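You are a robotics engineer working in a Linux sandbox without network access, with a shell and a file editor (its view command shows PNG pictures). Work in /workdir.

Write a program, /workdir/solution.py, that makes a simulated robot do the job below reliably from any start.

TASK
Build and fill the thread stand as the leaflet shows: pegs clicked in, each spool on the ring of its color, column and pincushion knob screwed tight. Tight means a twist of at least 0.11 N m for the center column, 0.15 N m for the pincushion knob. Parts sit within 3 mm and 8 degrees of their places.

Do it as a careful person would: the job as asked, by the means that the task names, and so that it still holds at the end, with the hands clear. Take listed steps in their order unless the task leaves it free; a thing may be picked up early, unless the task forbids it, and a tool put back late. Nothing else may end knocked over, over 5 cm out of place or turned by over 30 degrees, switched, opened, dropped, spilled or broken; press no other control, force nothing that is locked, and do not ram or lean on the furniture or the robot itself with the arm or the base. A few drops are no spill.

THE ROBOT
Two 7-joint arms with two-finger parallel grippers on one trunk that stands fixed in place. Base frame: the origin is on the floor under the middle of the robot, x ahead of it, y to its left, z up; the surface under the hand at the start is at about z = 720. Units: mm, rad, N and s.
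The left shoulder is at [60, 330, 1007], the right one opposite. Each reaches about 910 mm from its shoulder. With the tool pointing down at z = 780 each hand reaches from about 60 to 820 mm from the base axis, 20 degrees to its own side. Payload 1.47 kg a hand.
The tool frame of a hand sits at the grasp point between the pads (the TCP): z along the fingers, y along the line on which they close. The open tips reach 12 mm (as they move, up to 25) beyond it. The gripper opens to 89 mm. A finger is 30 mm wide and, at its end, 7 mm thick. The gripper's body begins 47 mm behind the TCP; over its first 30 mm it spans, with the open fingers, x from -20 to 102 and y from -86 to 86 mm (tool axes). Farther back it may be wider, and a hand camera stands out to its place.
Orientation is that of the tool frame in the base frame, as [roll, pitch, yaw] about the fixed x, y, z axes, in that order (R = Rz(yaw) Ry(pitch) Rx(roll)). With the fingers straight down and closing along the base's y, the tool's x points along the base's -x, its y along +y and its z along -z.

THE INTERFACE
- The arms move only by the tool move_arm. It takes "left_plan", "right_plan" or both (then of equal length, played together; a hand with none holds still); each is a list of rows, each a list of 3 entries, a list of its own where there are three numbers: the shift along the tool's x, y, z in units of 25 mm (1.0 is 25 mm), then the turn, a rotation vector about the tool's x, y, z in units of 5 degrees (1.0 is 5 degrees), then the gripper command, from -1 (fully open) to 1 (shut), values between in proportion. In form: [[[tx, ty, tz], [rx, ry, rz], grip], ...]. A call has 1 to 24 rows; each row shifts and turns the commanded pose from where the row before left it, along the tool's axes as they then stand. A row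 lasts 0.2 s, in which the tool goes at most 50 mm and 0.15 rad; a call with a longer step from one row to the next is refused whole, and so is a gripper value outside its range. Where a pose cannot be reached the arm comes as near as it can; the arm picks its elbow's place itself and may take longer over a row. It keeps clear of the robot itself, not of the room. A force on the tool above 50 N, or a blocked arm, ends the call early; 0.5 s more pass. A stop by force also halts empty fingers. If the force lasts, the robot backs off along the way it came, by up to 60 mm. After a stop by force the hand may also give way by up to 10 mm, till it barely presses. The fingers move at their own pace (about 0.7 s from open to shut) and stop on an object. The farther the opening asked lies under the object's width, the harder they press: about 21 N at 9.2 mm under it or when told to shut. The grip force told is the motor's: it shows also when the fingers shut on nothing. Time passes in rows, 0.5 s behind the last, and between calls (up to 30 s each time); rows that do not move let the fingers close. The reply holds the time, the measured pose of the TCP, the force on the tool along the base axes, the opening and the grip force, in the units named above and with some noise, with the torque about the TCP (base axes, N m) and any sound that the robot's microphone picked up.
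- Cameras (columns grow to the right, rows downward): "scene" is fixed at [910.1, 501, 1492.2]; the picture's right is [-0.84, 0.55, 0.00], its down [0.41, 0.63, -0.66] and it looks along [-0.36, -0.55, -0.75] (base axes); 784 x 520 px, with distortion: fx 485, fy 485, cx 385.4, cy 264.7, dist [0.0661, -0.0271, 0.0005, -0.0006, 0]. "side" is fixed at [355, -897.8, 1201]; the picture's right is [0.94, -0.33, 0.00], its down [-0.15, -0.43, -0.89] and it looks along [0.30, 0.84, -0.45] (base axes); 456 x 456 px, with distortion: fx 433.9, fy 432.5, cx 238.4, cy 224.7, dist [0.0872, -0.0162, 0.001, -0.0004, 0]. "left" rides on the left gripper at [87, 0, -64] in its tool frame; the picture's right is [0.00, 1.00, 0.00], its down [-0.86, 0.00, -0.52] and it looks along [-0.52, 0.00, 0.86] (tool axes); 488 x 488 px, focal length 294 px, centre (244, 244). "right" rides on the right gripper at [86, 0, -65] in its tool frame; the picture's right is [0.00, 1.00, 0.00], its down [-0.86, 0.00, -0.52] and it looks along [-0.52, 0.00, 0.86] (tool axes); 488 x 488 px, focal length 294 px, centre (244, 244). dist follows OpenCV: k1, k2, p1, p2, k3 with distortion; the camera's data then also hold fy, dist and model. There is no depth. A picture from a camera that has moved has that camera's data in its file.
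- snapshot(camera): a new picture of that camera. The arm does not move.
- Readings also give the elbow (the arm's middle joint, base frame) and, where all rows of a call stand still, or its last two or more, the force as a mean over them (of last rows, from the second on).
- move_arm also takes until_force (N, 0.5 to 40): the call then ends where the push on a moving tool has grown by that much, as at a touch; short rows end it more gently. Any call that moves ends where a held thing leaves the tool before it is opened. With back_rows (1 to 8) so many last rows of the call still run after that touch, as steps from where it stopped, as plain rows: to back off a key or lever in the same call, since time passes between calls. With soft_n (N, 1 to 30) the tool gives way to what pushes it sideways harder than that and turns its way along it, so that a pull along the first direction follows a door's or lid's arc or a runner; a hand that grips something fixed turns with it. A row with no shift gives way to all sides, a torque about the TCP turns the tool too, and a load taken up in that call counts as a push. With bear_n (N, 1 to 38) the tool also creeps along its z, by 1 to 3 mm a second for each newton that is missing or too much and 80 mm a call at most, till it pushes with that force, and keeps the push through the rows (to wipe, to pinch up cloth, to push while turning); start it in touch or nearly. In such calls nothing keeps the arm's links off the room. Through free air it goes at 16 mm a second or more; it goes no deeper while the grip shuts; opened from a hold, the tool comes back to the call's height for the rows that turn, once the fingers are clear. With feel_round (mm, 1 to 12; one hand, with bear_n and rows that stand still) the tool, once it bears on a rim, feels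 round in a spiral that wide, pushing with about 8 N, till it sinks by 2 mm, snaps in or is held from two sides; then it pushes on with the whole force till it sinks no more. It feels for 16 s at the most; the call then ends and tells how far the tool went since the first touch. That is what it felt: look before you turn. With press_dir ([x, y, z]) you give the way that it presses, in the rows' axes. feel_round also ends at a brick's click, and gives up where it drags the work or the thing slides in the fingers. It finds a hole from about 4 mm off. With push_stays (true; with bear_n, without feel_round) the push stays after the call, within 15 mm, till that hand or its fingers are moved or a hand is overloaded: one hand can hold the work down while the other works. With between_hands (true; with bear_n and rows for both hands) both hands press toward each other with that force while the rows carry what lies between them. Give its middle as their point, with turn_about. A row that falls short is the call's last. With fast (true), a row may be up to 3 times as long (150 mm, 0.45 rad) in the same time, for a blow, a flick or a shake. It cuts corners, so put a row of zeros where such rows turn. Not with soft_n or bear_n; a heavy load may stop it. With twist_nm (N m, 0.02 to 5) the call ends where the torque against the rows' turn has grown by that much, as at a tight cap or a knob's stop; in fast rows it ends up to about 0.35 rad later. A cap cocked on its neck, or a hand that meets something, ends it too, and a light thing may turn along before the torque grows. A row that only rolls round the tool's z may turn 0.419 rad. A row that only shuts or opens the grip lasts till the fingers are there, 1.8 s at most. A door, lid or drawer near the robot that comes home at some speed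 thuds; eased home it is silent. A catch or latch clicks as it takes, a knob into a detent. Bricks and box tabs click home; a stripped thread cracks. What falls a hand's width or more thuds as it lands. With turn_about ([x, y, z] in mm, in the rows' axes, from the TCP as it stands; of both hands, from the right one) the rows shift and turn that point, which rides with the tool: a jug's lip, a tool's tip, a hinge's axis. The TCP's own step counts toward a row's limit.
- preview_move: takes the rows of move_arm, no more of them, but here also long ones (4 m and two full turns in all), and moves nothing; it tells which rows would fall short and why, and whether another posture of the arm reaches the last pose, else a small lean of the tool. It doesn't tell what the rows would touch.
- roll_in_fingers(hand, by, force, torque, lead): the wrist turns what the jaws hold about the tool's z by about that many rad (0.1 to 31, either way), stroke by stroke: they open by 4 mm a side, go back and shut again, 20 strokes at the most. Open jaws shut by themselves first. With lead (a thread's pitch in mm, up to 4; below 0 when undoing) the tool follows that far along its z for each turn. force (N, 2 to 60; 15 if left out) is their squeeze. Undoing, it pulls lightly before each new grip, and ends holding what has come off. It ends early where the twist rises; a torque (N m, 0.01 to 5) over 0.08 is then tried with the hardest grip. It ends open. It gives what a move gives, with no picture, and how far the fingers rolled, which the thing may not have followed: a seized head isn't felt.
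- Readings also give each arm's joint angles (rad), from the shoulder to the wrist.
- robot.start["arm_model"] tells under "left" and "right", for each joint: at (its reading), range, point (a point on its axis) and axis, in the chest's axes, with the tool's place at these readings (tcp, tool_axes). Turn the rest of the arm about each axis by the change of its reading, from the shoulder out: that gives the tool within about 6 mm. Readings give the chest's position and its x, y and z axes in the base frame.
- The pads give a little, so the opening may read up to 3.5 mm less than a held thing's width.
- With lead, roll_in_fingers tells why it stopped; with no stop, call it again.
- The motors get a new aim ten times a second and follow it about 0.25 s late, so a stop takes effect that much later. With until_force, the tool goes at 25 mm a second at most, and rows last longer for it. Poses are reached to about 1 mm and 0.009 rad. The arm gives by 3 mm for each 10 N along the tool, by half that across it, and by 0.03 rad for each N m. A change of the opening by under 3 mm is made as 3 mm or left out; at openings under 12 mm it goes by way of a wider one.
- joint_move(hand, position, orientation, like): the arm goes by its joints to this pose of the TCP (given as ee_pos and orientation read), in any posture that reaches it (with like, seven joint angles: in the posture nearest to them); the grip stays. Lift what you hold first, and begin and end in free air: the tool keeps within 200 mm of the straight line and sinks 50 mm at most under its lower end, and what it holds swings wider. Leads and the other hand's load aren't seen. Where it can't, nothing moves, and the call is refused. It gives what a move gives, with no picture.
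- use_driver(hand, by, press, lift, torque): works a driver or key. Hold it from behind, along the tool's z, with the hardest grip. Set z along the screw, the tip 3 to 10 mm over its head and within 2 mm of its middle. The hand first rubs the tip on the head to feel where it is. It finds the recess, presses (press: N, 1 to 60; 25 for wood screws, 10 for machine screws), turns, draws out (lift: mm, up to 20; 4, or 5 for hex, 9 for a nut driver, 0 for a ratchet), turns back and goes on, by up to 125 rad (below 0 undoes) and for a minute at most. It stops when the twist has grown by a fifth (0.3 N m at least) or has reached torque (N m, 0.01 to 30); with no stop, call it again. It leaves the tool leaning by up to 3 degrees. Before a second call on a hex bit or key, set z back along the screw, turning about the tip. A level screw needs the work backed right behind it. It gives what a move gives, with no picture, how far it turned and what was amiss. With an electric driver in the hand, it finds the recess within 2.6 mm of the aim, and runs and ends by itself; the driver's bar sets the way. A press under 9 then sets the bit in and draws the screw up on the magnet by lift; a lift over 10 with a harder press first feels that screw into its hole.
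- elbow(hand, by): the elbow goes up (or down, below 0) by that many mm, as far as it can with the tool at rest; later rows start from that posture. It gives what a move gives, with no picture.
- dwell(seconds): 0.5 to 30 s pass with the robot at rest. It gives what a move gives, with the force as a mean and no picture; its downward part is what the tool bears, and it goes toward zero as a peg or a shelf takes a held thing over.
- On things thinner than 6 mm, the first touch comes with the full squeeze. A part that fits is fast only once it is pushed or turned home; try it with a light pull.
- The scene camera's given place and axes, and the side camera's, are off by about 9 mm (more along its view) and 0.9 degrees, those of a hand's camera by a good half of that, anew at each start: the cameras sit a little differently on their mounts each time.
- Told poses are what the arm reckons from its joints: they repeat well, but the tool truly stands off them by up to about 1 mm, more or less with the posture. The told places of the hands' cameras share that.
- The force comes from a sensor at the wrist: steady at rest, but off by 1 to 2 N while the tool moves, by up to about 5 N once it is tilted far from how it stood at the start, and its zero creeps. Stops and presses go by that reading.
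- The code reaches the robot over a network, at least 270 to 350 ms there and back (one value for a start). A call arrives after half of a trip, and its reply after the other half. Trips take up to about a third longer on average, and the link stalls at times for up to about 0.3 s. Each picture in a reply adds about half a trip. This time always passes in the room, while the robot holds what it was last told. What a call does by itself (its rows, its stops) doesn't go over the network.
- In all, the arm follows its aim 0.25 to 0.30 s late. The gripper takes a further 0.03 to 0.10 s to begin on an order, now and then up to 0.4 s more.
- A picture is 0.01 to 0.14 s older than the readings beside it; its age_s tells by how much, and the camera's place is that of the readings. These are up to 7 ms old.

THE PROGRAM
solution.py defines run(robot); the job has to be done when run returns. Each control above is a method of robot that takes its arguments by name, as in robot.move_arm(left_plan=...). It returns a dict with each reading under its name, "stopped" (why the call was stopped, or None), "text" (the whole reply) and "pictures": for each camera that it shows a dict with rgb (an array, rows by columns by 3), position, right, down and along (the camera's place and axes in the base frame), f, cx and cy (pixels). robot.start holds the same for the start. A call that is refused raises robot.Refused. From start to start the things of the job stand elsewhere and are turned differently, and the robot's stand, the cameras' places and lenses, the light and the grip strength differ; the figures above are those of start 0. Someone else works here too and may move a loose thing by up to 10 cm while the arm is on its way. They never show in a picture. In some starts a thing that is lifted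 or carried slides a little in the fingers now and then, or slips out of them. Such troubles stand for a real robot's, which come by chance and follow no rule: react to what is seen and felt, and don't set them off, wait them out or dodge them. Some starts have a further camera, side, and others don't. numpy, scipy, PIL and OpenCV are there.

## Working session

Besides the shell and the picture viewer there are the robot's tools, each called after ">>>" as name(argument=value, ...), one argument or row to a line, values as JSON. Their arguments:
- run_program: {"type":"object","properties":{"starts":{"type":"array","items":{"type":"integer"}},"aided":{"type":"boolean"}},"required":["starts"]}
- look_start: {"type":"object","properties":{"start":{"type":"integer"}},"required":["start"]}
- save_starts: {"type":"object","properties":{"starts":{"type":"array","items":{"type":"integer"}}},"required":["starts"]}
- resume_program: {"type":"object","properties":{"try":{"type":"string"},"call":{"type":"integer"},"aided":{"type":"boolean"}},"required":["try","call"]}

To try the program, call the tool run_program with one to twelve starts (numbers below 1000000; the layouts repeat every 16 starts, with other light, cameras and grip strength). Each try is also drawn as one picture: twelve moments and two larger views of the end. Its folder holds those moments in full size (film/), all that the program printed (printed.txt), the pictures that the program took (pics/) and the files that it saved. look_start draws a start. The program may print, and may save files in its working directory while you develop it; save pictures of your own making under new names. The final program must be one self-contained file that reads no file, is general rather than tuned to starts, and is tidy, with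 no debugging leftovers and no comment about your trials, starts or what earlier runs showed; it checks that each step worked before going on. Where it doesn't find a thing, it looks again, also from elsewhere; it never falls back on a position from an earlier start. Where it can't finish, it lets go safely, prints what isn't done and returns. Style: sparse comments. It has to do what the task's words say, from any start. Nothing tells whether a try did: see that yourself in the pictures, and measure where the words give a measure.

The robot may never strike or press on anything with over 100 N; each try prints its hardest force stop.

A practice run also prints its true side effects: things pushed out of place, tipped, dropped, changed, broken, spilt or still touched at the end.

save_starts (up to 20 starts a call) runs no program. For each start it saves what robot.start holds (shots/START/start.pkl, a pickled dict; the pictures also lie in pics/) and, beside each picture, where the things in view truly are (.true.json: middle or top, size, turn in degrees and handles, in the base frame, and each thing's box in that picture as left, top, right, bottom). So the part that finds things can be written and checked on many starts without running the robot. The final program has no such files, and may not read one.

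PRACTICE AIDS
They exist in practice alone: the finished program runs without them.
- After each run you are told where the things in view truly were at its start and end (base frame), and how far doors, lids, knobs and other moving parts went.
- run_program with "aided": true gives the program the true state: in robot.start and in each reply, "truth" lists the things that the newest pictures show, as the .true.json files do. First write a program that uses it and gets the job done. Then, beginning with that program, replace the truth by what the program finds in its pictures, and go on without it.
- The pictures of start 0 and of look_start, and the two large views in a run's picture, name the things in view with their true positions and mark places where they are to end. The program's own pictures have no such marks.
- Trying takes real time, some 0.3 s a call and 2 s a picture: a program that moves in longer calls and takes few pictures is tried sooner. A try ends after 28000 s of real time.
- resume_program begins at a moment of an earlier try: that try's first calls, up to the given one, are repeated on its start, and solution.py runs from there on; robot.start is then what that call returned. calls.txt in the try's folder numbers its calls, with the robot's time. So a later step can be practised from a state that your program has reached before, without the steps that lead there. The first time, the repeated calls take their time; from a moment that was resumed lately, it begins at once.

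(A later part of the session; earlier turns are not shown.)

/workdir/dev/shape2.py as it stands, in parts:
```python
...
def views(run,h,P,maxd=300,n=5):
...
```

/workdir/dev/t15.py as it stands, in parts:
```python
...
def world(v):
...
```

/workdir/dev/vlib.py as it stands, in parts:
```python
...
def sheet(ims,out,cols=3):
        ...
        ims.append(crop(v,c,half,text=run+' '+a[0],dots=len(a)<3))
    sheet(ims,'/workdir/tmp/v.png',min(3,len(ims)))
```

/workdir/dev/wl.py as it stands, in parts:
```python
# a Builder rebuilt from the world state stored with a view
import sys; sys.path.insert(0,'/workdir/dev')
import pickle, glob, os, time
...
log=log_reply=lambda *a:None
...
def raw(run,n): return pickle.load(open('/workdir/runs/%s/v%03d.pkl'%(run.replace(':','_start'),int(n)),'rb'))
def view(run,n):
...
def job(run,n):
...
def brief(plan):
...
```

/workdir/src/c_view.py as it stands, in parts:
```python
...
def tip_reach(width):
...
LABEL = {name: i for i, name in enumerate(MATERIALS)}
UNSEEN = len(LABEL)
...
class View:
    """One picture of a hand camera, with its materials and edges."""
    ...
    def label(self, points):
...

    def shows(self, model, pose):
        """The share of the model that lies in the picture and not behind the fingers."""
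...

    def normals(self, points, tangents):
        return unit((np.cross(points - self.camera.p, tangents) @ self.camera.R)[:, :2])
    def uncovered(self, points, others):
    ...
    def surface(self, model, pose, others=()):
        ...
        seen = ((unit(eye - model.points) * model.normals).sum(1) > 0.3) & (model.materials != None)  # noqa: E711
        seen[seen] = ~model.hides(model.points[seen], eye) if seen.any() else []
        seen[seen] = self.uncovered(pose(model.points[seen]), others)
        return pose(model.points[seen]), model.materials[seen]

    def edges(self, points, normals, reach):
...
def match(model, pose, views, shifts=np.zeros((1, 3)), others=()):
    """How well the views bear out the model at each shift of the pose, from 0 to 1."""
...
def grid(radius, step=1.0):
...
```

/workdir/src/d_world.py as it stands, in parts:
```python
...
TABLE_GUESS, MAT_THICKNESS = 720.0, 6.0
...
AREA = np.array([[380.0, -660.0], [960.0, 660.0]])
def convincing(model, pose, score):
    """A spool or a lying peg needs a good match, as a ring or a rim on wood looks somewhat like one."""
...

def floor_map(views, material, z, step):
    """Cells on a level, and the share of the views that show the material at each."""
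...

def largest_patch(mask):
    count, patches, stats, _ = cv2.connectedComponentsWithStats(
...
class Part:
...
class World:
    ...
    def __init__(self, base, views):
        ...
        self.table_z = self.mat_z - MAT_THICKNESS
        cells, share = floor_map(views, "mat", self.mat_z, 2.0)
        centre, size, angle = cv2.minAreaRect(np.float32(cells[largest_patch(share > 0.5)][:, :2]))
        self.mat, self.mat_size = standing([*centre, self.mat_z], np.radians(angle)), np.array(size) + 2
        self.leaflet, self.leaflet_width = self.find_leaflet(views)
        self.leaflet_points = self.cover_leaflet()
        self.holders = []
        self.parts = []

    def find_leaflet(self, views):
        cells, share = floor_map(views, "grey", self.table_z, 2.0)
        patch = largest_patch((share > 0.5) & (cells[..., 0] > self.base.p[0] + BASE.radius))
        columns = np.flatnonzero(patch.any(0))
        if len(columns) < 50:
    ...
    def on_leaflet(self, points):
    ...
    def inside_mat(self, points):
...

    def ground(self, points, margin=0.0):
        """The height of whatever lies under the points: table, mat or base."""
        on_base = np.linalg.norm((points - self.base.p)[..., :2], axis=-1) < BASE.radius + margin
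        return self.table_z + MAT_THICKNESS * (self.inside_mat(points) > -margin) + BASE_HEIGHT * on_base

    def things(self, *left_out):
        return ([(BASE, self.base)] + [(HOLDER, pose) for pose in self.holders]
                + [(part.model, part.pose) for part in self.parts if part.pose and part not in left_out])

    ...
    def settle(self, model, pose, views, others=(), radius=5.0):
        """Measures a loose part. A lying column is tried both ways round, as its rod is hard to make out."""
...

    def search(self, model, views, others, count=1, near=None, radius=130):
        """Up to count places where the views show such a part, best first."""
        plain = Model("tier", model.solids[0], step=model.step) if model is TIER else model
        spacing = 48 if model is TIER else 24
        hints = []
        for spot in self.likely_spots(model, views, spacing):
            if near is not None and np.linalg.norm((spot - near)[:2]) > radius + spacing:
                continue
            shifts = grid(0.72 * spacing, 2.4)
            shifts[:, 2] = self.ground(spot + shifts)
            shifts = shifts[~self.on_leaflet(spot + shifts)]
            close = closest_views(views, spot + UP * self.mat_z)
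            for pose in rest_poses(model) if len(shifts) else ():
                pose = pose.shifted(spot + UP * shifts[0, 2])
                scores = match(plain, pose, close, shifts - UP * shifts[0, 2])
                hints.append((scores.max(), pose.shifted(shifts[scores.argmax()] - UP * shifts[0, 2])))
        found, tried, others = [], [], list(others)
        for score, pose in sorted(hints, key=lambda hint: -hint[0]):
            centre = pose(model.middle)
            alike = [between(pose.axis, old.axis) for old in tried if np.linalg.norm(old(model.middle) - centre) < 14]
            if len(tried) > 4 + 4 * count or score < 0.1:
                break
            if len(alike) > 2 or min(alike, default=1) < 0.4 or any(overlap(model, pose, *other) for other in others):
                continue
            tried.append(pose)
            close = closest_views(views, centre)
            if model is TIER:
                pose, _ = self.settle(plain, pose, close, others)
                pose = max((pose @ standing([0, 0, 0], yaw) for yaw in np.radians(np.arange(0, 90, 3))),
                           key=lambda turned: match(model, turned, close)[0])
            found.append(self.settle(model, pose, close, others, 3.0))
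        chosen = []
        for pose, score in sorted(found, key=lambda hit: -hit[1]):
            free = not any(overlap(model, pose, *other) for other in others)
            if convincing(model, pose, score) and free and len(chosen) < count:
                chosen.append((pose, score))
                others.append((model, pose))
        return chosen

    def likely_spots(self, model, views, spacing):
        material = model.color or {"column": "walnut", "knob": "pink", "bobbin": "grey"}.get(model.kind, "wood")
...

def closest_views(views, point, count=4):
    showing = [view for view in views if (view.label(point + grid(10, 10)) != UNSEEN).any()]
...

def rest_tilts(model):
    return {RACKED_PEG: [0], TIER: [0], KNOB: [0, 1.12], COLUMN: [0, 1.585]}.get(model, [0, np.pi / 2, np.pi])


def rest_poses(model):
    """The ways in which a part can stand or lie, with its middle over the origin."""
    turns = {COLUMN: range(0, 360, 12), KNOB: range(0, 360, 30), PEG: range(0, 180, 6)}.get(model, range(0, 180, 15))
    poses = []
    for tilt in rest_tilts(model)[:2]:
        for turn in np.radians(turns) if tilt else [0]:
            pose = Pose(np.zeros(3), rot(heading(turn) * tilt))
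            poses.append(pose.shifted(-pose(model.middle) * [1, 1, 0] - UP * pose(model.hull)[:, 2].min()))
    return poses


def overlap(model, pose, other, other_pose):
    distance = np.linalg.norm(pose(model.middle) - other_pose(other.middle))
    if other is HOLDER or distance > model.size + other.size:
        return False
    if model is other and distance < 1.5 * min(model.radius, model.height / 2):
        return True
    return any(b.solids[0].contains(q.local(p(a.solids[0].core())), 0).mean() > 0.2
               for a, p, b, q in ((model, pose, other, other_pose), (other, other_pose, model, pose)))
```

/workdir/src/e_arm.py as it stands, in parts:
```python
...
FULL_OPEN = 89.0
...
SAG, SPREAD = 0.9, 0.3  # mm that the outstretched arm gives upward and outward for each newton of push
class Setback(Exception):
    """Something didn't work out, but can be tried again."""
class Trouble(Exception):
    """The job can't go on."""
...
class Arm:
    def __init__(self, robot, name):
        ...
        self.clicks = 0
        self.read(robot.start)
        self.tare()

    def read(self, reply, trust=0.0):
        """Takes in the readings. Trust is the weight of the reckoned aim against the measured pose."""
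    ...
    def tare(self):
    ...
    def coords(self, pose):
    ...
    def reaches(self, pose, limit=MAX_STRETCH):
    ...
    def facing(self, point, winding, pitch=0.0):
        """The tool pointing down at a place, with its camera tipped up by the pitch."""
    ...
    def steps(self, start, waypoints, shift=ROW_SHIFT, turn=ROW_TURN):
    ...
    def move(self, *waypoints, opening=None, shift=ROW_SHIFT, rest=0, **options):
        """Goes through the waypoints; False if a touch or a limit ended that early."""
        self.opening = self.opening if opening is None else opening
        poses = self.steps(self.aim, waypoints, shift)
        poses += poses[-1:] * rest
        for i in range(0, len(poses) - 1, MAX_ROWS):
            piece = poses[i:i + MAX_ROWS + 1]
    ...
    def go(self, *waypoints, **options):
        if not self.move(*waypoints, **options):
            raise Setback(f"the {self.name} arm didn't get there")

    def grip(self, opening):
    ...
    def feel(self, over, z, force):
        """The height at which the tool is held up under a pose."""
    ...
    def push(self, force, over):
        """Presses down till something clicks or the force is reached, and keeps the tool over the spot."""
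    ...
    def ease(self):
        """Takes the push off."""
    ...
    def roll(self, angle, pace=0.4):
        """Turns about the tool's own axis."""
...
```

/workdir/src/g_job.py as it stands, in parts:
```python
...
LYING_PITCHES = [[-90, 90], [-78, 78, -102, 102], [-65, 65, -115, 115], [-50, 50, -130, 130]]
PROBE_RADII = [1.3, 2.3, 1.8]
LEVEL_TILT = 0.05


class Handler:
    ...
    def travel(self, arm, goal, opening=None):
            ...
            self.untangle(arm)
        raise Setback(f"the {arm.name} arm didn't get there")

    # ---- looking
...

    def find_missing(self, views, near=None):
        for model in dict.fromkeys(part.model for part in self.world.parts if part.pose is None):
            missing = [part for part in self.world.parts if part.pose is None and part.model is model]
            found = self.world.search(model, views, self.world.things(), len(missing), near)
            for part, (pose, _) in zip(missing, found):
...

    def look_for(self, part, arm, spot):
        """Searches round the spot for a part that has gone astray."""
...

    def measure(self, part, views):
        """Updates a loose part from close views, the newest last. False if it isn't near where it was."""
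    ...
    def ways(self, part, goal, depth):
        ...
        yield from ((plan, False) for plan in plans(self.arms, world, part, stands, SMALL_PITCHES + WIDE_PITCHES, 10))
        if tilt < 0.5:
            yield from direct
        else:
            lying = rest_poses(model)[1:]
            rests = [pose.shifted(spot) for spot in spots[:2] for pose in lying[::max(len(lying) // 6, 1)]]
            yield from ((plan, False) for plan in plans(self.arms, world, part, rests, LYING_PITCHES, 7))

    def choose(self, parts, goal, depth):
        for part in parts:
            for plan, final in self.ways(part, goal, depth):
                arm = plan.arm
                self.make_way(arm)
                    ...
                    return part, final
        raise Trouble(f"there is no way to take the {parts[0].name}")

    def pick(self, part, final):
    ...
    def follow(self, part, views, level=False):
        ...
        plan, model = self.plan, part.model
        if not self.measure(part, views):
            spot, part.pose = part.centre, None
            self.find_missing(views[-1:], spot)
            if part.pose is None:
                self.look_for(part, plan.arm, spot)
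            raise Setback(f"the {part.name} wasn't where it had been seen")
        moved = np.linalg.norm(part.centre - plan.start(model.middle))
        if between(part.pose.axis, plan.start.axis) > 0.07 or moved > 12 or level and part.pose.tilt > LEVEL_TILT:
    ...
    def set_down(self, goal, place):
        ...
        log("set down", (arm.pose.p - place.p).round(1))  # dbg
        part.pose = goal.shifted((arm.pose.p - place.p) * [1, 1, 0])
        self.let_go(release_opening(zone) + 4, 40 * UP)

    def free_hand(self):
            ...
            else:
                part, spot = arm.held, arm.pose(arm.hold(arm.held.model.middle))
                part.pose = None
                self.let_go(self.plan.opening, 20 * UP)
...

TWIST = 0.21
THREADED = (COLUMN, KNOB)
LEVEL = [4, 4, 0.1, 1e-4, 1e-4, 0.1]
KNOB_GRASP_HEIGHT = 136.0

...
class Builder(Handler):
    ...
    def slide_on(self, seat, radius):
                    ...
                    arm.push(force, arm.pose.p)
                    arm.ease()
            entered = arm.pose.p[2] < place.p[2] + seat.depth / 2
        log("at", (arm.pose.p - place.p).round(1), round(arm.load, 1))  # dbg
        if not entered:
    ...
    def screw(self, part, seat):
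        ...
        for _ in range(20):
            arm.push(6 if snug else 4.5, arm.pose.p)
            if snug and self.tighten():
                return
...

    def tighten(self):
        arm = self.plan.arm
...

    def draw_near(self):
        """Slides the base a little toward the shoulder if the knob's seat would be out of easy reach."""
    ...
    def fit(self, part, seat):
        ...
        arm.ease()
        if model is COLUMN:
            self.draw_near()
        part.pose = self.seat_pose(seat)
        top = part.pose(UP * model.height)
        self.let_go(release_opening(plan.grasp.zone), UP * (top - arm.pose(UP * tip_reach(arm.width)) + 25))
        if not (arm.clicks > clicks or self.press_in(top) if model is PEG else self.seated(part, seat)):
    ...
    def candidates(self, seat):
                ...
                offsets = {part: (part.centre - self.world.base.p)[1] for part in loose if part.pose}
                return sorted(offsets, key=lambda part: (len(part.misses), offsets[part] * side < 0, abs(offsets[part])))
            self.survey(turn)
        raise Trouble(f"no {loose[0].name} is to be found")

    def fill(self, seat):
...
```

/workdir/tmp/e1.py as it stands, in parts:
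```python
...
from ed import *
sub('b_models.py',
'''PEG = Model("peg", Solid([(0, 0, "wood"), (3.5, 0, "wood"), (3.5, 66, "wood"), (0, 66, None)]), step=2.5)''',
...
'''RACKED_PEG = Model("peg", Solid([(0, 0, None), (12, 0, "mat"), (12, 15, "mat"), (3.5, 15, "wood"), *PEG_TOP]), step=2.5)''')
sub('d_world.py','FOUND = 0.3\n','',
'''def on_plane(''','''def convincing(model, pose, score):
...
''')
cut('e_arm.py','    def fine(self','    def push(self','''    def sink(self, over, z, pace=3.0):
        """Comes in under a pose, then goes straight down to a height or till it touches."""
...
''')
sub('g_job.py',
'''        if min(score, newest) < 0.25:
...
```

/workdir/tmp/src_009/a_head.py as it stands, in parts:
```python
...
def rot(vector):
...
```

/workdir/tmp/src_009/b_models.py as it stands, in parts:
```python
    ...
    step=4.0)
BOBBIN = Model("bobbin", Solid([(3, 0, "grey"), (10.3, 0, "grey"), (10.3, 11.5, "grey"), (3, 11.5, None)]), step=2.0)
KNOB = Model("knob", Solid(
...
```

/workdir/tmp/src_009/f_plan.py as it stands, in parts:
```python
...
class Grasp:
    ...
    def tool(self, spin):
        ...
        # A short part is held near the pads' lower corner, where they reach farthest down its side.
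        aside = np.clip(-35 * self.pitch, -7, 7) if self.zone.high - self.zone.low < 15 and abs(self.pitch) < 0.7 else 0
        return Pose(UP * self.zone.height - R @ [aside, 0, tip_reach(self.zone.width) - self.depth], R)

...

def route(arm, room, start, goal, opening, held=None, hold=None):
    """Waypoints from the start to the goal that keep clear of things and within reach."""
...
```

```bash
cd /workdir; cp -r src tmp/src_012; python3 - <<'E'
import sys; sys.path.insert(0,'/workdir/dev'); from ed import *
# ---- vision
sub('b_models.py','''BOBBIN = Model("bobbin", Solid([(3, 0, "grey"), (10.3, 0, "grey"), (10.3, 11.5, "grey"), (3, 11.5, None)]), step=2.0)''',
'''BOBBIN = Model("bobbin", Solid([(3, 0, "steel"), (10.3, 0, "grey"), (10.3, 11.5, "steel"), (3, 11.5, None)]), step=2.0)''')
cut('c_view.py','    def shows(self, model, pose):','    def normals(self','''    def shows(self, model, pose, others):
        """The share of the model that lies in the picture and not behind the fingers or other things."""
        points = pose(model.solids[0].core())
        return ((self.label(points) != UNSEEN) & self.uncovered(points, others)).mean()

''')
sub('c_view.py','''        seen[seen] = ~model.hides(model.points[seen], eye) if seen.any() else []
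        seen[seen] = self.uncovered(pose(model.points[seen]), others)
        return pose(model.points[seen]), model.materials[seen]
''','''        # A steel face looks grey only while it mirrors the ceiling.
        seen &= (model.materials != "steel") | (abs(pose.axis[2]) > 0.7)
        seen[seen] = ~model.hides(model.points[seen], eye) if seen.any() else []
        seen[seen] = self.uncovered(pose(model.points[seen]), others)
        return pose(model.points[seen]), np.where(model.materials == "steel", "grey", model.materials)[seen]
''')
cut('d_world.py','def floor_map(views','def largest_patch','''def floor_cells(step, z):
    xs, ys = (np.arange(lo, hi, step) for lo, hi in AREA.T)
    return np.stack(np.broadcast_arrays(xs[:, None], ys, z), -1)


def share_showing(views, material, cells):
    labels = np.array([view.label(cells) for view in views])
    return (labels == LABEL[material]).sum(0) / np.maximum((labels != UNSEEN).sum(0), 1)


''')
sub('d_world.py','''        cells, share = floor_map(views, "mat", self.mat_z, 2.0)
        centre, size, angle = cv2.minAreaRect(np.float32(cells[largest_patch(share > 0.5)][:, :2]))
''','''        cells = floor_cells(2.0, self.mat_z)
        patch = largest_patch(share_showing(views, "mat", cells) > 0.5)
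        centre, size, angle = cv2.minAreaRect(np.float32(cells[patch][:, :2]))
''','''        cells, share = floor_map(views, "grey", self.table_z, 2.0)
        patch = largest_patch((share > 0.5) & (cells[..., 0] > self.base.p[0] + BASE.radius))
''','''        cells = floor_cells(2.0, self.table_z)
        patch = largest_patch((share_showing(views, "grey", cells) > 0.5) & (cells[..., 0] > self.base.p[0] + BASE.radius))
''','''        self.holders = []
        self.parts = []
''','''        self.holders, self.parts, self.phantoms = [], [], []
''')
cut('d_world.py','    def ground(self, points','    def things(self','''    def ground(self, points, margin=0.0):
        """The height of whatever lies under the points: table, mat, base or tier."""
        out = np.linalg.norm((points - self.base.p)[..., :2], axis=-1) - margin
        tier = (COLUMN_SHOULDER + DISC) * any(part.seat for part in self.parts if part.model is TIER)
        return (self.table_z + MAT_THICKNESS * (self.inside_mat(points) > -margin)
                + BASE_HEIGHT * (out < BASE.radius) + tier * (out < TIER.radius))

''')
cut('d_world.py','    def search(self, model','def closest_views','''    def search(self, model, views, others, count=1, near=None, radius=130):
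        """Up to count places where the views show such a part, best first."""
        plain = Model("tier", model.solids[0], step=model.step) if model is TIER else model
        found, tried, others = [], [], list(others)
        for score, pose in sorted(self.hints(plain, views, near, radius), key=lambda hint: -hint[0]):
            centre = pose(model.middle)
            alike = [between(pose.axis, old.axis) for old in tried if np.linalg.norm(old(model.middle) - centre) < 14]
            if len(tried) > 4 + 4 * count or score < 0.1:
                break
            if len(alike) > 2 or min(alike, default=1) < 0.4 or any(overlap(model, pose, *other) for other in others):
                continue
            close = closest_views(views, centre)
            if not any(view.shows(model, pose, others) > 0.4 for view in close):
                continue
            tried.append(pose)
            if model is TIER:
                pose, _ = self.settle(plain, pose, close, others)
                pose = max((pose @ standing([0, 0, 0], yaw) for yaw in np.radians(np.arange(0, 90, 3))),
                           key=lambda turned: match(model, turned, close)[0])
            found.append(self.settle(model, pose, close, others, 3.0))
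        chosen = []
        for pose, score in sorted(found, key=lambda hit: self.refuted(model, hit[0]) - hit[1]):
            free = not any(overlap(model, pose, *other) for other in others)
            if convincing(model, pose, score) and free and len(chosen) < count:
                chosen.append((pose, score))
                others.append((model, pose))
        return chosen

    def refuted(self, model, pose):
        """How often a close look has shown no such part at this place."""
        return sum(kind is model and np.linalg.norm(pose(model.middle) - at) < 8 for kind, at in self.phantoms)

    def hints(self, model, views, near, radius):
        """Rough poses at rest, with their matches, wherever the views show the part's colour."""
        spacing = 48 if model.kind == "tier" else 24
        for spot in self.likely_spots(model, views, spacing, near is None):
            if near is not None and np.linalg.norm((spot - near)[:2]) > radius + spacing:
                continue
            places = spot + grid(0.72 * spacing, 2.4)
            places[:, 2] = self.ground(places)
            places = places[~self.on_leaflet(places)]
            close = closest_views(views, spot + UP * self.ground(spot))
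            for pose in rest_poses(model) if len(places) else ():
                scores = match(model, pose.shifted(places[len(places) // 2]), close, places - places[len(places) // 2])
                yield scores.max(), pose.shifted(places[scores.argmax()])

    def likely_spots(self, model, views, spacing, far_and_wide):
        material = model.color or {"column": "walnut", "knob": "pink", "bobbin": "grey"}.get(model.kind, "wood")
        cells = floor_cells(3.0, 0.0)
        cells[..., 2] = self.ground(cells) + (45 if model is RACKED_PEG else {"knob": 22, "spool": 15}.get(model.kind, 4))
        share = share_showing(views, material, cells) * ~self.on_leaflet(cells)
        if model.kind == "peg":
            share = share * (self.inside_mat(cells) > (0 if far_and_wide else -70))
        share = cv2.blur(share, (2, 2) if model.kind == "peg" else (3, 3))
        size = spacing // 3
        best = cv2.dilate(share, np.ones((size, size)), anchor=(size // 2, size // 2))[::size, ::size]
        spots = cells[::size, ::size] * [1, 1, 0]
        if model is RACKED_PEG or model.kind == "tier" and far_and_wide:
            best[np.linalg.norm((spots - self.base.p)[..., :2], axis=-1) < BASE.radius - 20] = 0
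        return spots[best > 0.4]


''')
cut('d_world.py','def rest_tilts(model):','def overlap','''def rest_tilts(model):
    return {RACKED_PEG: [0], KNOB: [0, 1.12], COLUMN: [0, 1.585]}.get(
        model, [0] if model.kind == "tier" else [0, np.pi / 2, np.pi])


def grounded(model, tilt, turn):
    """The part tilted and just touching the ground, with its middle over the origin."""
    pose = Pose(np.zeros(3), rot(heading(np.radians(turn)) * tilt))
    return pose.shifted(-pose(model.middle) * [1, 1, 0] - UP * pose(model.hull)[:, 2].min())


def rest_poses(model):
    """The ways in which a part can stand or lie."""
    turns = {COLUMN: range(0, 360, 12), KNOB: range(0, 360, 30), PEG: range(0, 180, 6)}.get(model, range(0, 180, 15))
    return [grounded(model, tilt, turn) for tilt in rest_tilts(model)[:2] for turn in (turns if tilt else [0])]


''')
sub('d_world.py','''    if other is HOLDER or distance > model.size + other.size:
        return False
''','''    if other is HOLDER or distance > model.size + other.size:
        return False
    if model.kind == "spool" and other is PEG and np.abs(other_pose.local(pose([0 * UP, 40 * UP]))[:, :2]).max() < 2.5:
        return False
''')
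# ---- planning
sub('f_plan.py','''        aside = np.clip(-35 * self.pitch, -7, 7) if self.zone.high - self.zone.low < 15 and abs(self.pitch) < 0.7 else 0
''','''        short = self.zone.high < 12 or self.zone.high - self.zone.low < 15 and abs(self.pitch) < 0.7
        aside = np.clip(-35 * self.pitch, -7, 7) * short
''')
open('/workdir/src/f_plan.py').read()
sub('f_plan.py','''def route(arm, room''','''def drags(arms, world, part):
    """Arms, poses with the shut fingertips on the part's top, and ways along which to draw it into the open."""
    room, cloud = Room(world, part).around(part.centre), part.pose(part.model.cloud)
    top = np.r_[part.centre[:2], cloud[np.linalg.norm((cloud - part.centre)[:, :2], axis=1) < 15, 2].max()]
    beside = room.points[room.points[:, 2] > cloud[:, 2].min() + 2, :2]

    def merit(way):
        path = top + np.outer([0.3, 0.6, 1], way)
        gaps = np.linalg.norm(path[:, None, :2] - beside, axis=-1).min(1, initial=part.model.radius + 50)
        distance = min(np.linalg.norm((path[-1] - arm.shoulder)[:2]) for arm in arms)
        return gaps.sum() + min(world.inside_mat(path[-1]), 30) - 2 * max(distance - 640, 0)

    ways = sorted((45 * heading(angle) for angle in SPINS[::2]), key=merit, reverse=True)[:4]
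    for way, pitch, arm in itertools.product(ways, (0, 0.25, -0.25, 0.5, 0.75), arms):
        options = []
        for winding in np.arange(0.5, 5.6, 0.2):
            pose = arm.facing(top, winding, pitch)
            pose = pose.shifted(top - pose([-14 * np.sign(pitch), 0, tip_reach(0)]))
            poses = [pose.shifted(shift) for shift in (30 * UP, 15 * UP, 0 * UP, way / 2, way)]
            if all(arm.reaches(each) for each in poses):
                options.append((min(room.clearance(each, 0) for each in poses), pose))
        gap, pose = max(options, key=lambda option: option[0], default=(0, None))
        if gap > 1.5:
            yield arm, pose, way


def route(arm, room''')
# ---- arm
sub('e_arm.py','''        poses = self.steps(self.aim, waypoints, shift)
        poses += poses[-1:] * rest
''','''        self.came_from = self.aim.p if waypoints else self.came_from
        poses = self.steps(self.aim, waypoints, shift)
        poses += poses[-1:] * rest
''','''        self.read(robot.start)
        self.tare()
''','''        self.read(robot.start)
        self.tare()
        self.came_from = self.pose.p
''','''            raise Setback(f"the {self.name} arm didn't get there")
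''','''            raise self.setback()

    def setback(self):
        return Setback(f"the {self.name} arm didn't get there: {self.reply['stopped'] or 'out of reach'}")
''')
sub('g_job.py','''        raise Setback(f"the {arm.name} arm didn't get there")
''','''        raise arm.setback()
''')
cut('g_job.py','    def look_for(self, part','    def measure(self, part','''    def look_round(self, arm, point, views, distance):
        """Adds two views of a place from new sides."""
        like = arm.facing(point, np.clip(arm.winding(arm.pose), 0.8, 5))
        for _ in range(2):
            views.append(self.look_at(arm, point, like, views, FULL_OPEN, distance))
        return views

    def look_for(self, part, arm, spot):
        """Searches round the spot for a part that has gone astray."""
        part.pose, views = None, []
        point = np.r_[spot[:2], self.world.ground(spot) + 10]
        for distance, radius in ((200, 130), (250, 220)):
            if part.pose is None:
                self.find_missing(self.look_round(arm, point, views, distance), point, radius)

    def confirm(self, part, arm, views):
        """Measures the part in close views, or else searches for it."""
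        if not self.measure(part, views):
            spot, part.pose = part.centre, None
            self.world.phantoms.append((part.model, spot))
            self.find_missing(views[-1:], spot)
            if part.pose is None:
                self.look_for(part, arm, spot)
            raise Setback(f"the {part.name} wasn't where it had been seen")

''')
sub('g_job.py','def find_missing(self, views, near=None):','def find_missing(self, views, near=None, radius=130):',
'len(missing), near)','len(missing), near, radius)')
cut('g_job.py','''        if not self.measure(part, views):
            spot, part.pose = part.centre, None
            self.find_missing(views[-1:], spot)
            if part.pose is None:
                self.look_for(part, plan.arm, spot)''','        moved = np.linalg','''        self.confirm(part, plan.arm, views)
''')
cut('g_job.py','''        if tilt < 0.5:
            yield from direct''','    def choose(self, parts','''        if tilt < 0.5:
            yield from direct
            return
        lying = rest_poses(model)[1:]
        # A bobbin on its rim is too short to be stood up in the fingers, but it falls flat when let go half way.
        leaning = [grounded(model, LEANING, turn) for turn in range(0, 360, 40) if model is BOBBIN]
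        for poses in (leaning, lying[::max(len(lying) // 6, 1)]):
            rests = [pose.shifted(spot) for spot in spots[:2] for pose in poses]
            yield from ((plan, False) for plan in plans(self.arms, world, part, rests, LYING_PITCHES, 7))

''')
sub('g_job.py','LEVEL_TILT = 0.05\n','LEVEL_TILT, LEANING = 0.05, 0.7\n',
'''        raise Trouble(f"there is no way to take the {parts[0].name}")
''','''        self.free_up(parts[0])
        raise Setback(f"the {parts[0].name} couldn't be gripped where it was")

    def free_up(self, part):
        """Looks closer at a part that no grasp suits; if that was done, draws it into the open with the fingertips."""
        if not part.inspected:
            arm = min(self.arms, key=lambda arm: np.linalg.norm(part.centre - arm.shoulder))
            self.make_way(arm)
            return self.confirm(part, arm, self.look_round(arm, part.centre, [], 140))
        arm, pose, way = next(drags(self.arms, self.world, part), [None] * 3)
        if arm is None:
            raise Trouble(f"there is no way to take the {part.name}")
        log("drag", part.name, arm.name, arm.coords(pose).round(1), way.round())  # dbg
        self.make_way(arm)
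        self.travel(arm, pose.shifted(30 * UP), 0)
        arm.feel(pose.shifted(7 * UP), pose.p[2] - 6, 0)
        arm.push(4, pose.p)
        arm.move(arm.aim.shifted(way), shift=6)
        arm.go(arm.aim.shifted(35 * UP))
        self.look_for(part, arm, part.centre + way)
''','''        part.pose = goal.shifted((arm.pose.p - place.p) * [1, 1, 0])
''','''        if abs(goal.tilt - LEANING) < 0.01:
            goal = standing([*goal(part.model.middle)[:2], self.world.ground(goal.p)])
        part.pose, part.inspected = goal.shifted((arm.pose.p - place.p) * [1, 1, 0]), False
''','''                part, spot = arm.held, arm.pose(arm.hold(arm.held.model.middle))
''','''                part, back = arm.held, (arm.came_from - arm.pose.p) * [1, 1, 0]
                spot = arm.pose(arm.hold(part.model.middle)) + unit(back) * min(np.linalg.norm(back), 55)
''','''                return sorted(offsets, key=lambda part: (len(part.misses), offsets[part] * side < 0, abs(offsets[part])))
''','''                return sorted(offsets, key=lambda part: (
                    len(part.misses), self.world.ground(part.centre, 10) < self.world.mat_z + 1,
                    offsets[part] * side < 0, abs(offsets[part])))
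''')
# ---- screwing, tier yaw
sub('g_job.py','TWIST = 0.21\nTHREADED = (COLUMN, KNOB)\n','''THREADED = (COLUMN, KNOB)
TWISTS, ENOUGH_TWIST = {COLUMN: 0.25, KNOB: 0.21}, 0.18  # the column gets more, so that it stays put under the knob
''','''            arm.push(6 if snug else 4.5, arm.pose.p)
            if snug and self.tighten():''','''            arm.push(7 if snug else 4.5, arm.pose.p)
            if snug and self.tighten(TWISTS[seat.model]):''','''        arm.ease()
        arm.grip(plan.grasp.zone.width + 20)
''','''        drift = np.clip((arm.pose.p - plan.goal.p) * [1, 1, 0] / 2, -1.5, 1.5)
        arm.move(arm.aim.shifted(SAG * max(arm.load, 0) * UP - drift), rest=1)
        arm.grip(plan.grasp.zone.width + 20)
''')
cut('g_job.py','    def tighten(self):','    def draw_near','''    def tighten(self, twist):
        arm = self.plan.arm
        for _ in range(7):
            if arm.twist > twist - 0.015:
                break
            arm.roll(np.clip((twist - arm.twist) / 0.7, 0.04, 0.2), 0.07)
        log("twist", round(arm.twist, 2), round(arm.load, 1))  # dbg
        return arm.twist > ENOUGH_TWIST

    def square_tier(self, seat):
        """Turns the tier, which is loose on its rod, back to its place by the bobbin in the fingers."""
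        arm, tier = self.plan.arm, seat.carrier.part
        turn = UP * wrap(self.seat_pose(seat.carrier).yaw - tier.pose.yaw)
        if abs(turn[2]) > 0.03:
            log("square", np.degrees(turn[2]).round(1))  # dbg
            arm.go(arm.aim.turned(turn, tier.pose.p), shift=2, rest=1)
            tier.pose = tier.pose.turned(turn, tier.pose.p)

''')
sub('g_job.py','''        if model is COLUMN:
            self.draw_near()
''','''        if model is COLUMN:
            self.draw_near()
        elif model is BOBBIN:
            self.square_tier(seat)
''')
E
sed -i 's/w.holders=\[Pose(\*h) for h in d\[.holders.\]\];/& w.phantoms=[];/' dev/wl.py
cd dev; cat > t17.py <<'E'
from wl import *
j=job('012:40',105); w=j.world; V=[view('012:40',n) for n in (104,105)]
t=time.time(); hits=w.search(BOBBIN,V,w.things(),4,np.array([611,214,736.])); print(time.time()-t)
for pose,sc in hits: print(pose(BOBBIN.middle).round(1),pose.axis.round(2),round(sc,2))
part=[p for p in w.parts if p.pose is None][0]; part.pose=hits[0][0]; seat=[s for s in j.seats if s.name=='bobbin 2'][0]
for az in range(0,180,30):
    part.pose=grounded(BOBBIN,np.pi/2,az).shifted([635,289,w.mat_z]); t=time.time()
    plan,final=next(j.ways(part,j.seat_pose(seat),seat.depth)); print(az,final,brief(plan),round(np.degrees(plan.goal.tilt)),plan.goal.p.round(),round(time.time()-t))
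for at in ([645-70,85+5,742],[645+35,85+62,742],[645-25,85-20,813.8],[645-92,85-20,726]):
    part.pose=standing(at); part.pose.p[2]=w.ground(part.pose.p); part.inspected=True; t=time.time()
    plan,final=next(j.ways(part,j.seat_pose(seat),seat.depth),(None,None)); print(at,final,plan and brief(plan),round(time.time()-t))
    t=time.time(); d=next(drags(j.arms,w,part),None); print('   drag',d and (d[0].name,d[0].coords(d[1]).round(1),d[2].round()),round(time.time()-t))
print([(p.name,(p.pose.p-w.base.p).round()) for p in w.parts if p.seat and p.model.kind in('spool','bobbin')])
E
python3 t17.py
```

```text
0.7535228729248047
[634.7 288.9 735.7] [-0.01 -1.   -0.  ] 0.77
[696.9 134.2 752. ] [ 1.    0.09 -0.  ] 0.45
0 False l p90 w20 d4.2 o34 t0/49 40 [703. 249. 732.] 2
30 False l p90 w20 d4.2 o34 t0/49 40 [701. 248. 732.] 2
60 False l p90 w20 d4.2 o34 t0/49 40 [699. 246. 732.] 1
90 False l p90 w20 d4.2 o34 t0/49 40 [699. 246. 732.] 1
120 False l p90 w20 d4.2 o34 t0/49 40 [699. 246. 732.] 2
150 False l p90 w20 d4.2 o34 t0/49 40 [699. 246. 732.] 2
[575, 90, 742] None None 4
   drag None 6
[680, 147, 742] None None 3
   drag ('left', array([682.3, 153.2, 780.9,   1.2,  -0.7,   0.3]), array([ 8., 44.,  0.])) 1
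[620, 65, 813.8] True l p0 w20 d4.2 o34 t0/0 1
   drag None 3
[553, 65, 726] None None 4
   drag ('right', array([545.5,  65.2, 764.6,  -0. ,   0. ,   0.2]), array([-42., -15.,   0.])) 0
[('yellow spool', array([54., 30., 16.])), ('orange spool', array([ 1., 62., 16.])), ('red spool', array([-53.,  32.,  16.])), ('purple spool', array([-54., -30.,  16.])), ('blue spool', array([ -1., -62.,  16.])), ('green spool', array([ 53., -32.,  16.])), ('bobbin', array([25., 22., 88.]))]
```

```bash
cd /workdir; python3 - <<'E'
import sys; sys.path.insert(0,'/workdir/dev'); from ed import *
sub('f_plan.py','''        for winding in np.arange(0.5, 5.6, 0.2):
            pose = arm.facing(top, winding, pitch)
            pose = pose.shifted(top - pose([-14 * np.sign(pitch), 0, tip_reach(0)]))
            poses = [pose.shifted(shift) for shift in (30 * UP, 15 * UP, 0 * UP, way / 2, way)]
            if all(arm.reaches(each) for each in poses):
                options.append((min(room.clearance(each, 0) for each in poses), pose))
        gap, pose = max(options, key=lambda option: option[0], default=(0, None))
        if gap > 1.5:
            yield arm, pose, way
''','''        for winding, aside in itertools.product(np.arange(0.5, 5.6, 0.15), grid(1) * min(part.model.radius / 2, 5)):
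            pose = arm.facing(top, winding, pitch)
            pose = pose.shifted(top + aside - pose([-14 * np.sign(pitch), 0, tip_reach(0)]))
            poses = [pose.shifted(shift) for shift in (0 * UP, 15 * UP, 30 * UP, way / 2, way)]
            if all(arm.reaches(each) and room.clearance(each, 0) > 1 for each in poses):
                options.append((min(room.clearance(pose, 0), 6) - np.linalg.norm(aside), pose))
        if options:
            yield arm, max(options, key=lambda option: option[0])[1], way
''','(0, 0.25, -0.25, 0.5, 0.75), arms)','(0, 0.25, -0.25, 0.5, -0.5, 0.75), arms)')
E
cd dev; python3 t17.py | tail -9 | head -8; cat > t18.py <<'E'
from wl import *
import re
for s in sys.argv[1:]:
    run='012:'+s; j=job(run,19); w=j.world; V=[]
    for n in range(1,19):
        d=raw(run,n); hand=d['hand']; late=next(raw(run,k) for k in range(19,90) if raw(run,k)['hand']==hand); d['rgb']=cv2.imdecode(d['jpg'],1)
        if (n-1)%9<4: V.append(View(d,d['width'],late['mount'],late['white']))
    old=[(p.name,p.centre,p.pose.tilt) for p in w.parts if p.pose]; t=time.time()
    w.parts=[]; hs=w.holders; w.holders=[]; w.holders=[p for p,_ in w.search(RACKED_PEG,V,w.things(),6)]
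    w.parts=[Part(PEG,p) for p in w.holders]+[Part(m) for m in [*SPOOLS.values(),KNOB,COLUMN,TIER]+[BOBBIN]*4]
    j.find_missing(V); t=time.time()-t
    print(s,len(old),'%.0fs'%t,' '.join('%.0f'%min(np.linalg.norm(c-p.centre) for n,c,_ in old if n==p.name) if p.pose else 'MISSING '+p.name for p in w.parts))
    for near in ([480,w.base.p[1]+100,726],[500,w.base.p[1]-150,726]):
        t=time.time(); conv=convincing; convincing=lambda *a:True
        print('   false pegs',[(p(PEG.middle).round().tolist(),round(np.degrees(p.tilt)),round(float(sc),2)) for p,sc in w.search(PEG,V,w.things(),2,np.array(near))],round(time.time()-t)); convincing=conv
E
python3 t18.py 35 36 40 43 > ../tmp/a.txt & python3 t18.py 45 47 48 50; wait; cat ../tmp/a.txt
```

```text
[575, 90, 742] None None 4
   drag ('right', array([570. ,  90. , 777.9,  -0.4,   0. ,  -0. ]), array([-45.,   0.,   0.])) 0
[680, 147, 742] None None 3
   drag ('left', array([680. , 147. , 777.9,   4.4,   0. ,  -0. ]), array([ 8., 44.,  0.])) 0
[620, 65, 813.8] True l p0 w20 d4.2 o34 t0/0 1
   drag ('right', array([618.6,  77.3, 852.4,  -1.4,   0.2,   0. ]), array([-42.,  15.,   0.])) 0
[553, 65, 726] None None 4
   drag ('right', array([545.5,  64.8, 764.6,   0. ,  -0. ,   0.2]), array([-42., -15.,   0.])) 1
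35 19 59s 0 0 1 0 1 0 1 1 1 1 0 0 0 0 2 1 2 0 0
   false pegs [([474.0, -124.0, 724.0], 88, 0.6), ([559.0, -64.0, 741.0], 87, 0.6)] 13
   false pegs [([559.0, -76.0, 744.0], 89, 0.57), ([395.0, -145.0, 723.0], 90, 0.56)] 12
36 19 53s 0 0 0 1 1 0 3 1 0 1 0 0 0 1 4 3 3 0 0
   false pegs [([557.0, -102.0, 742.0], 89, 0.6), ([474.0, -160.0, 717.0], 90, 0.58)] 12
   false pegs [([393.0, -309.0, 751.0], 0, 0.64), ([471.0, -322.0, 720.0], 90, 0.57)] 11
40 19 82s 1 1 1 0 0 0 1 1 0 4 0 0 0 1 1 1 0 0 1
   false pegs [([475.0, 240.0, 718.0], 88, 0.64), ([473.0, 119.0, 721.0], 92, 0.59)] 14
   false pegs [([473.0, -35.0, 721.0], 85, 0.59), ([474.0, -142.0, 721.0], 90, 0.58)] 13
43 19 76s 0 2 1 1 1 1 2 1 0 1 0 0 0 1 2 2 2 0 0
   false pegs [([475.0, 84.0, 721.0], 92, 0.61), ([475.0, 19.0, 722.0], 88, 0.57)] 14
   false pegs [([397.0, -183.0, 752.0], 0, 0.57), ([477.0, -224.0, 719.0], 82, 0.57)] 12Traceback (most recent call last):
  File "/workdir/dev/t18.py", line 4, in <module>
    run='012:'+s; j=job(run,19); w=j.world; V=[]
                    ~~~^^^^^^^^
  File "/workdir/dev/wl.py", line 16, in job
    w.mat=Pose(*d['mat'][:2]); w.mat_size=d['mat'][2]; w.leaflet=Pose(*d['leaflet'][:2]); w.leaflet_width=d['leaflet'][2]; w.leaflet_points=w.cover_leaflet()
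                                                                       ~~~~~~~~~~~~^^^^
TypeError: 'NoneType' object is not subscriptable
```

```bash
cd /workdir/dev; cat > t19.py <<'E'
from wl import *
import vlib,copy
for r in sorted(glob.glob('/workdir/runs/01[12]_*'))+sorted(glob.glob('/workdir/runs/009_*')):
    run=os.path.basename(r).replace('_start',':')
    try: w=raw(run,22)['world']; print(run,w['leaflet'] and ((w['leaflet'][0]-w['base'][0]).round(),round(w['leaflet'][2])), w['mat'][2].round())
    except Exception as e: print(run,e)
PAL=np.uint8([[40,120,80],[220,190,140],[110,70,40],[200,200,200],[0,0,0],[255,130,190],[255,255,0],[255,130,0],[255,0,0],[150,0,200],[0,0,255],[0,255,0],[80,80,80]])
ims=[]
for n in (3,12):
    v=view('012:45',n); ims+=[v.rgb[...,::-1],PAL[v.labels][...,::-1]]
for n in (45,46):
    v=view('012:47',n); ims+=[v.rgb[...,::-1]]
vlib.sheet([cv2.resize(i,(420,420)) for i in ims],'/workdir/tmp/v.png',3)
E
python3 t19.py
```

```text
011:32 (array([163.,   1.,  -6.]), 420) [876. 294.]
011:34 (array([179., -79.,  -6.]), 416) [876. 292.]
012:35 (array([178., 105.,  -6.]), 416) [293. 877.]
012:36 (array([161.,   2.,  -6.]), 418) [874. 294.]
012:40 (array([178.,   3.,  -6.]), 420) [876. 292.]
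012:43 (array([184., -16.,  -6.]), 420) [876. 294.]
012:45 None [292. 876.]
012:47 (array([172.,   2.,  -6.]), 416) [876. 296.]
012:48 (array([164.,   1.,  -6.]), 418) [292. 876.]
012:50 (array([180., -78.,  -6.]), 420) [876. 292.]
009:17 (array([180., -18.,  -6.]), 420) [876. 292.]
009:21 (array([184.,  25.,  -6.]), 424) [292. 874.]
009:22 (array([181.,  34.,  -6.]), 422) [877. 291.]
009:23 (array([178.,  24.,  -6.]), 420) [291. 875.]
009:26 (array([177.,  55.,  -6.]), 322) [876. 292.]
009:28 (array([153.,  20.,  -6.]), 422) [876. 292.]
```

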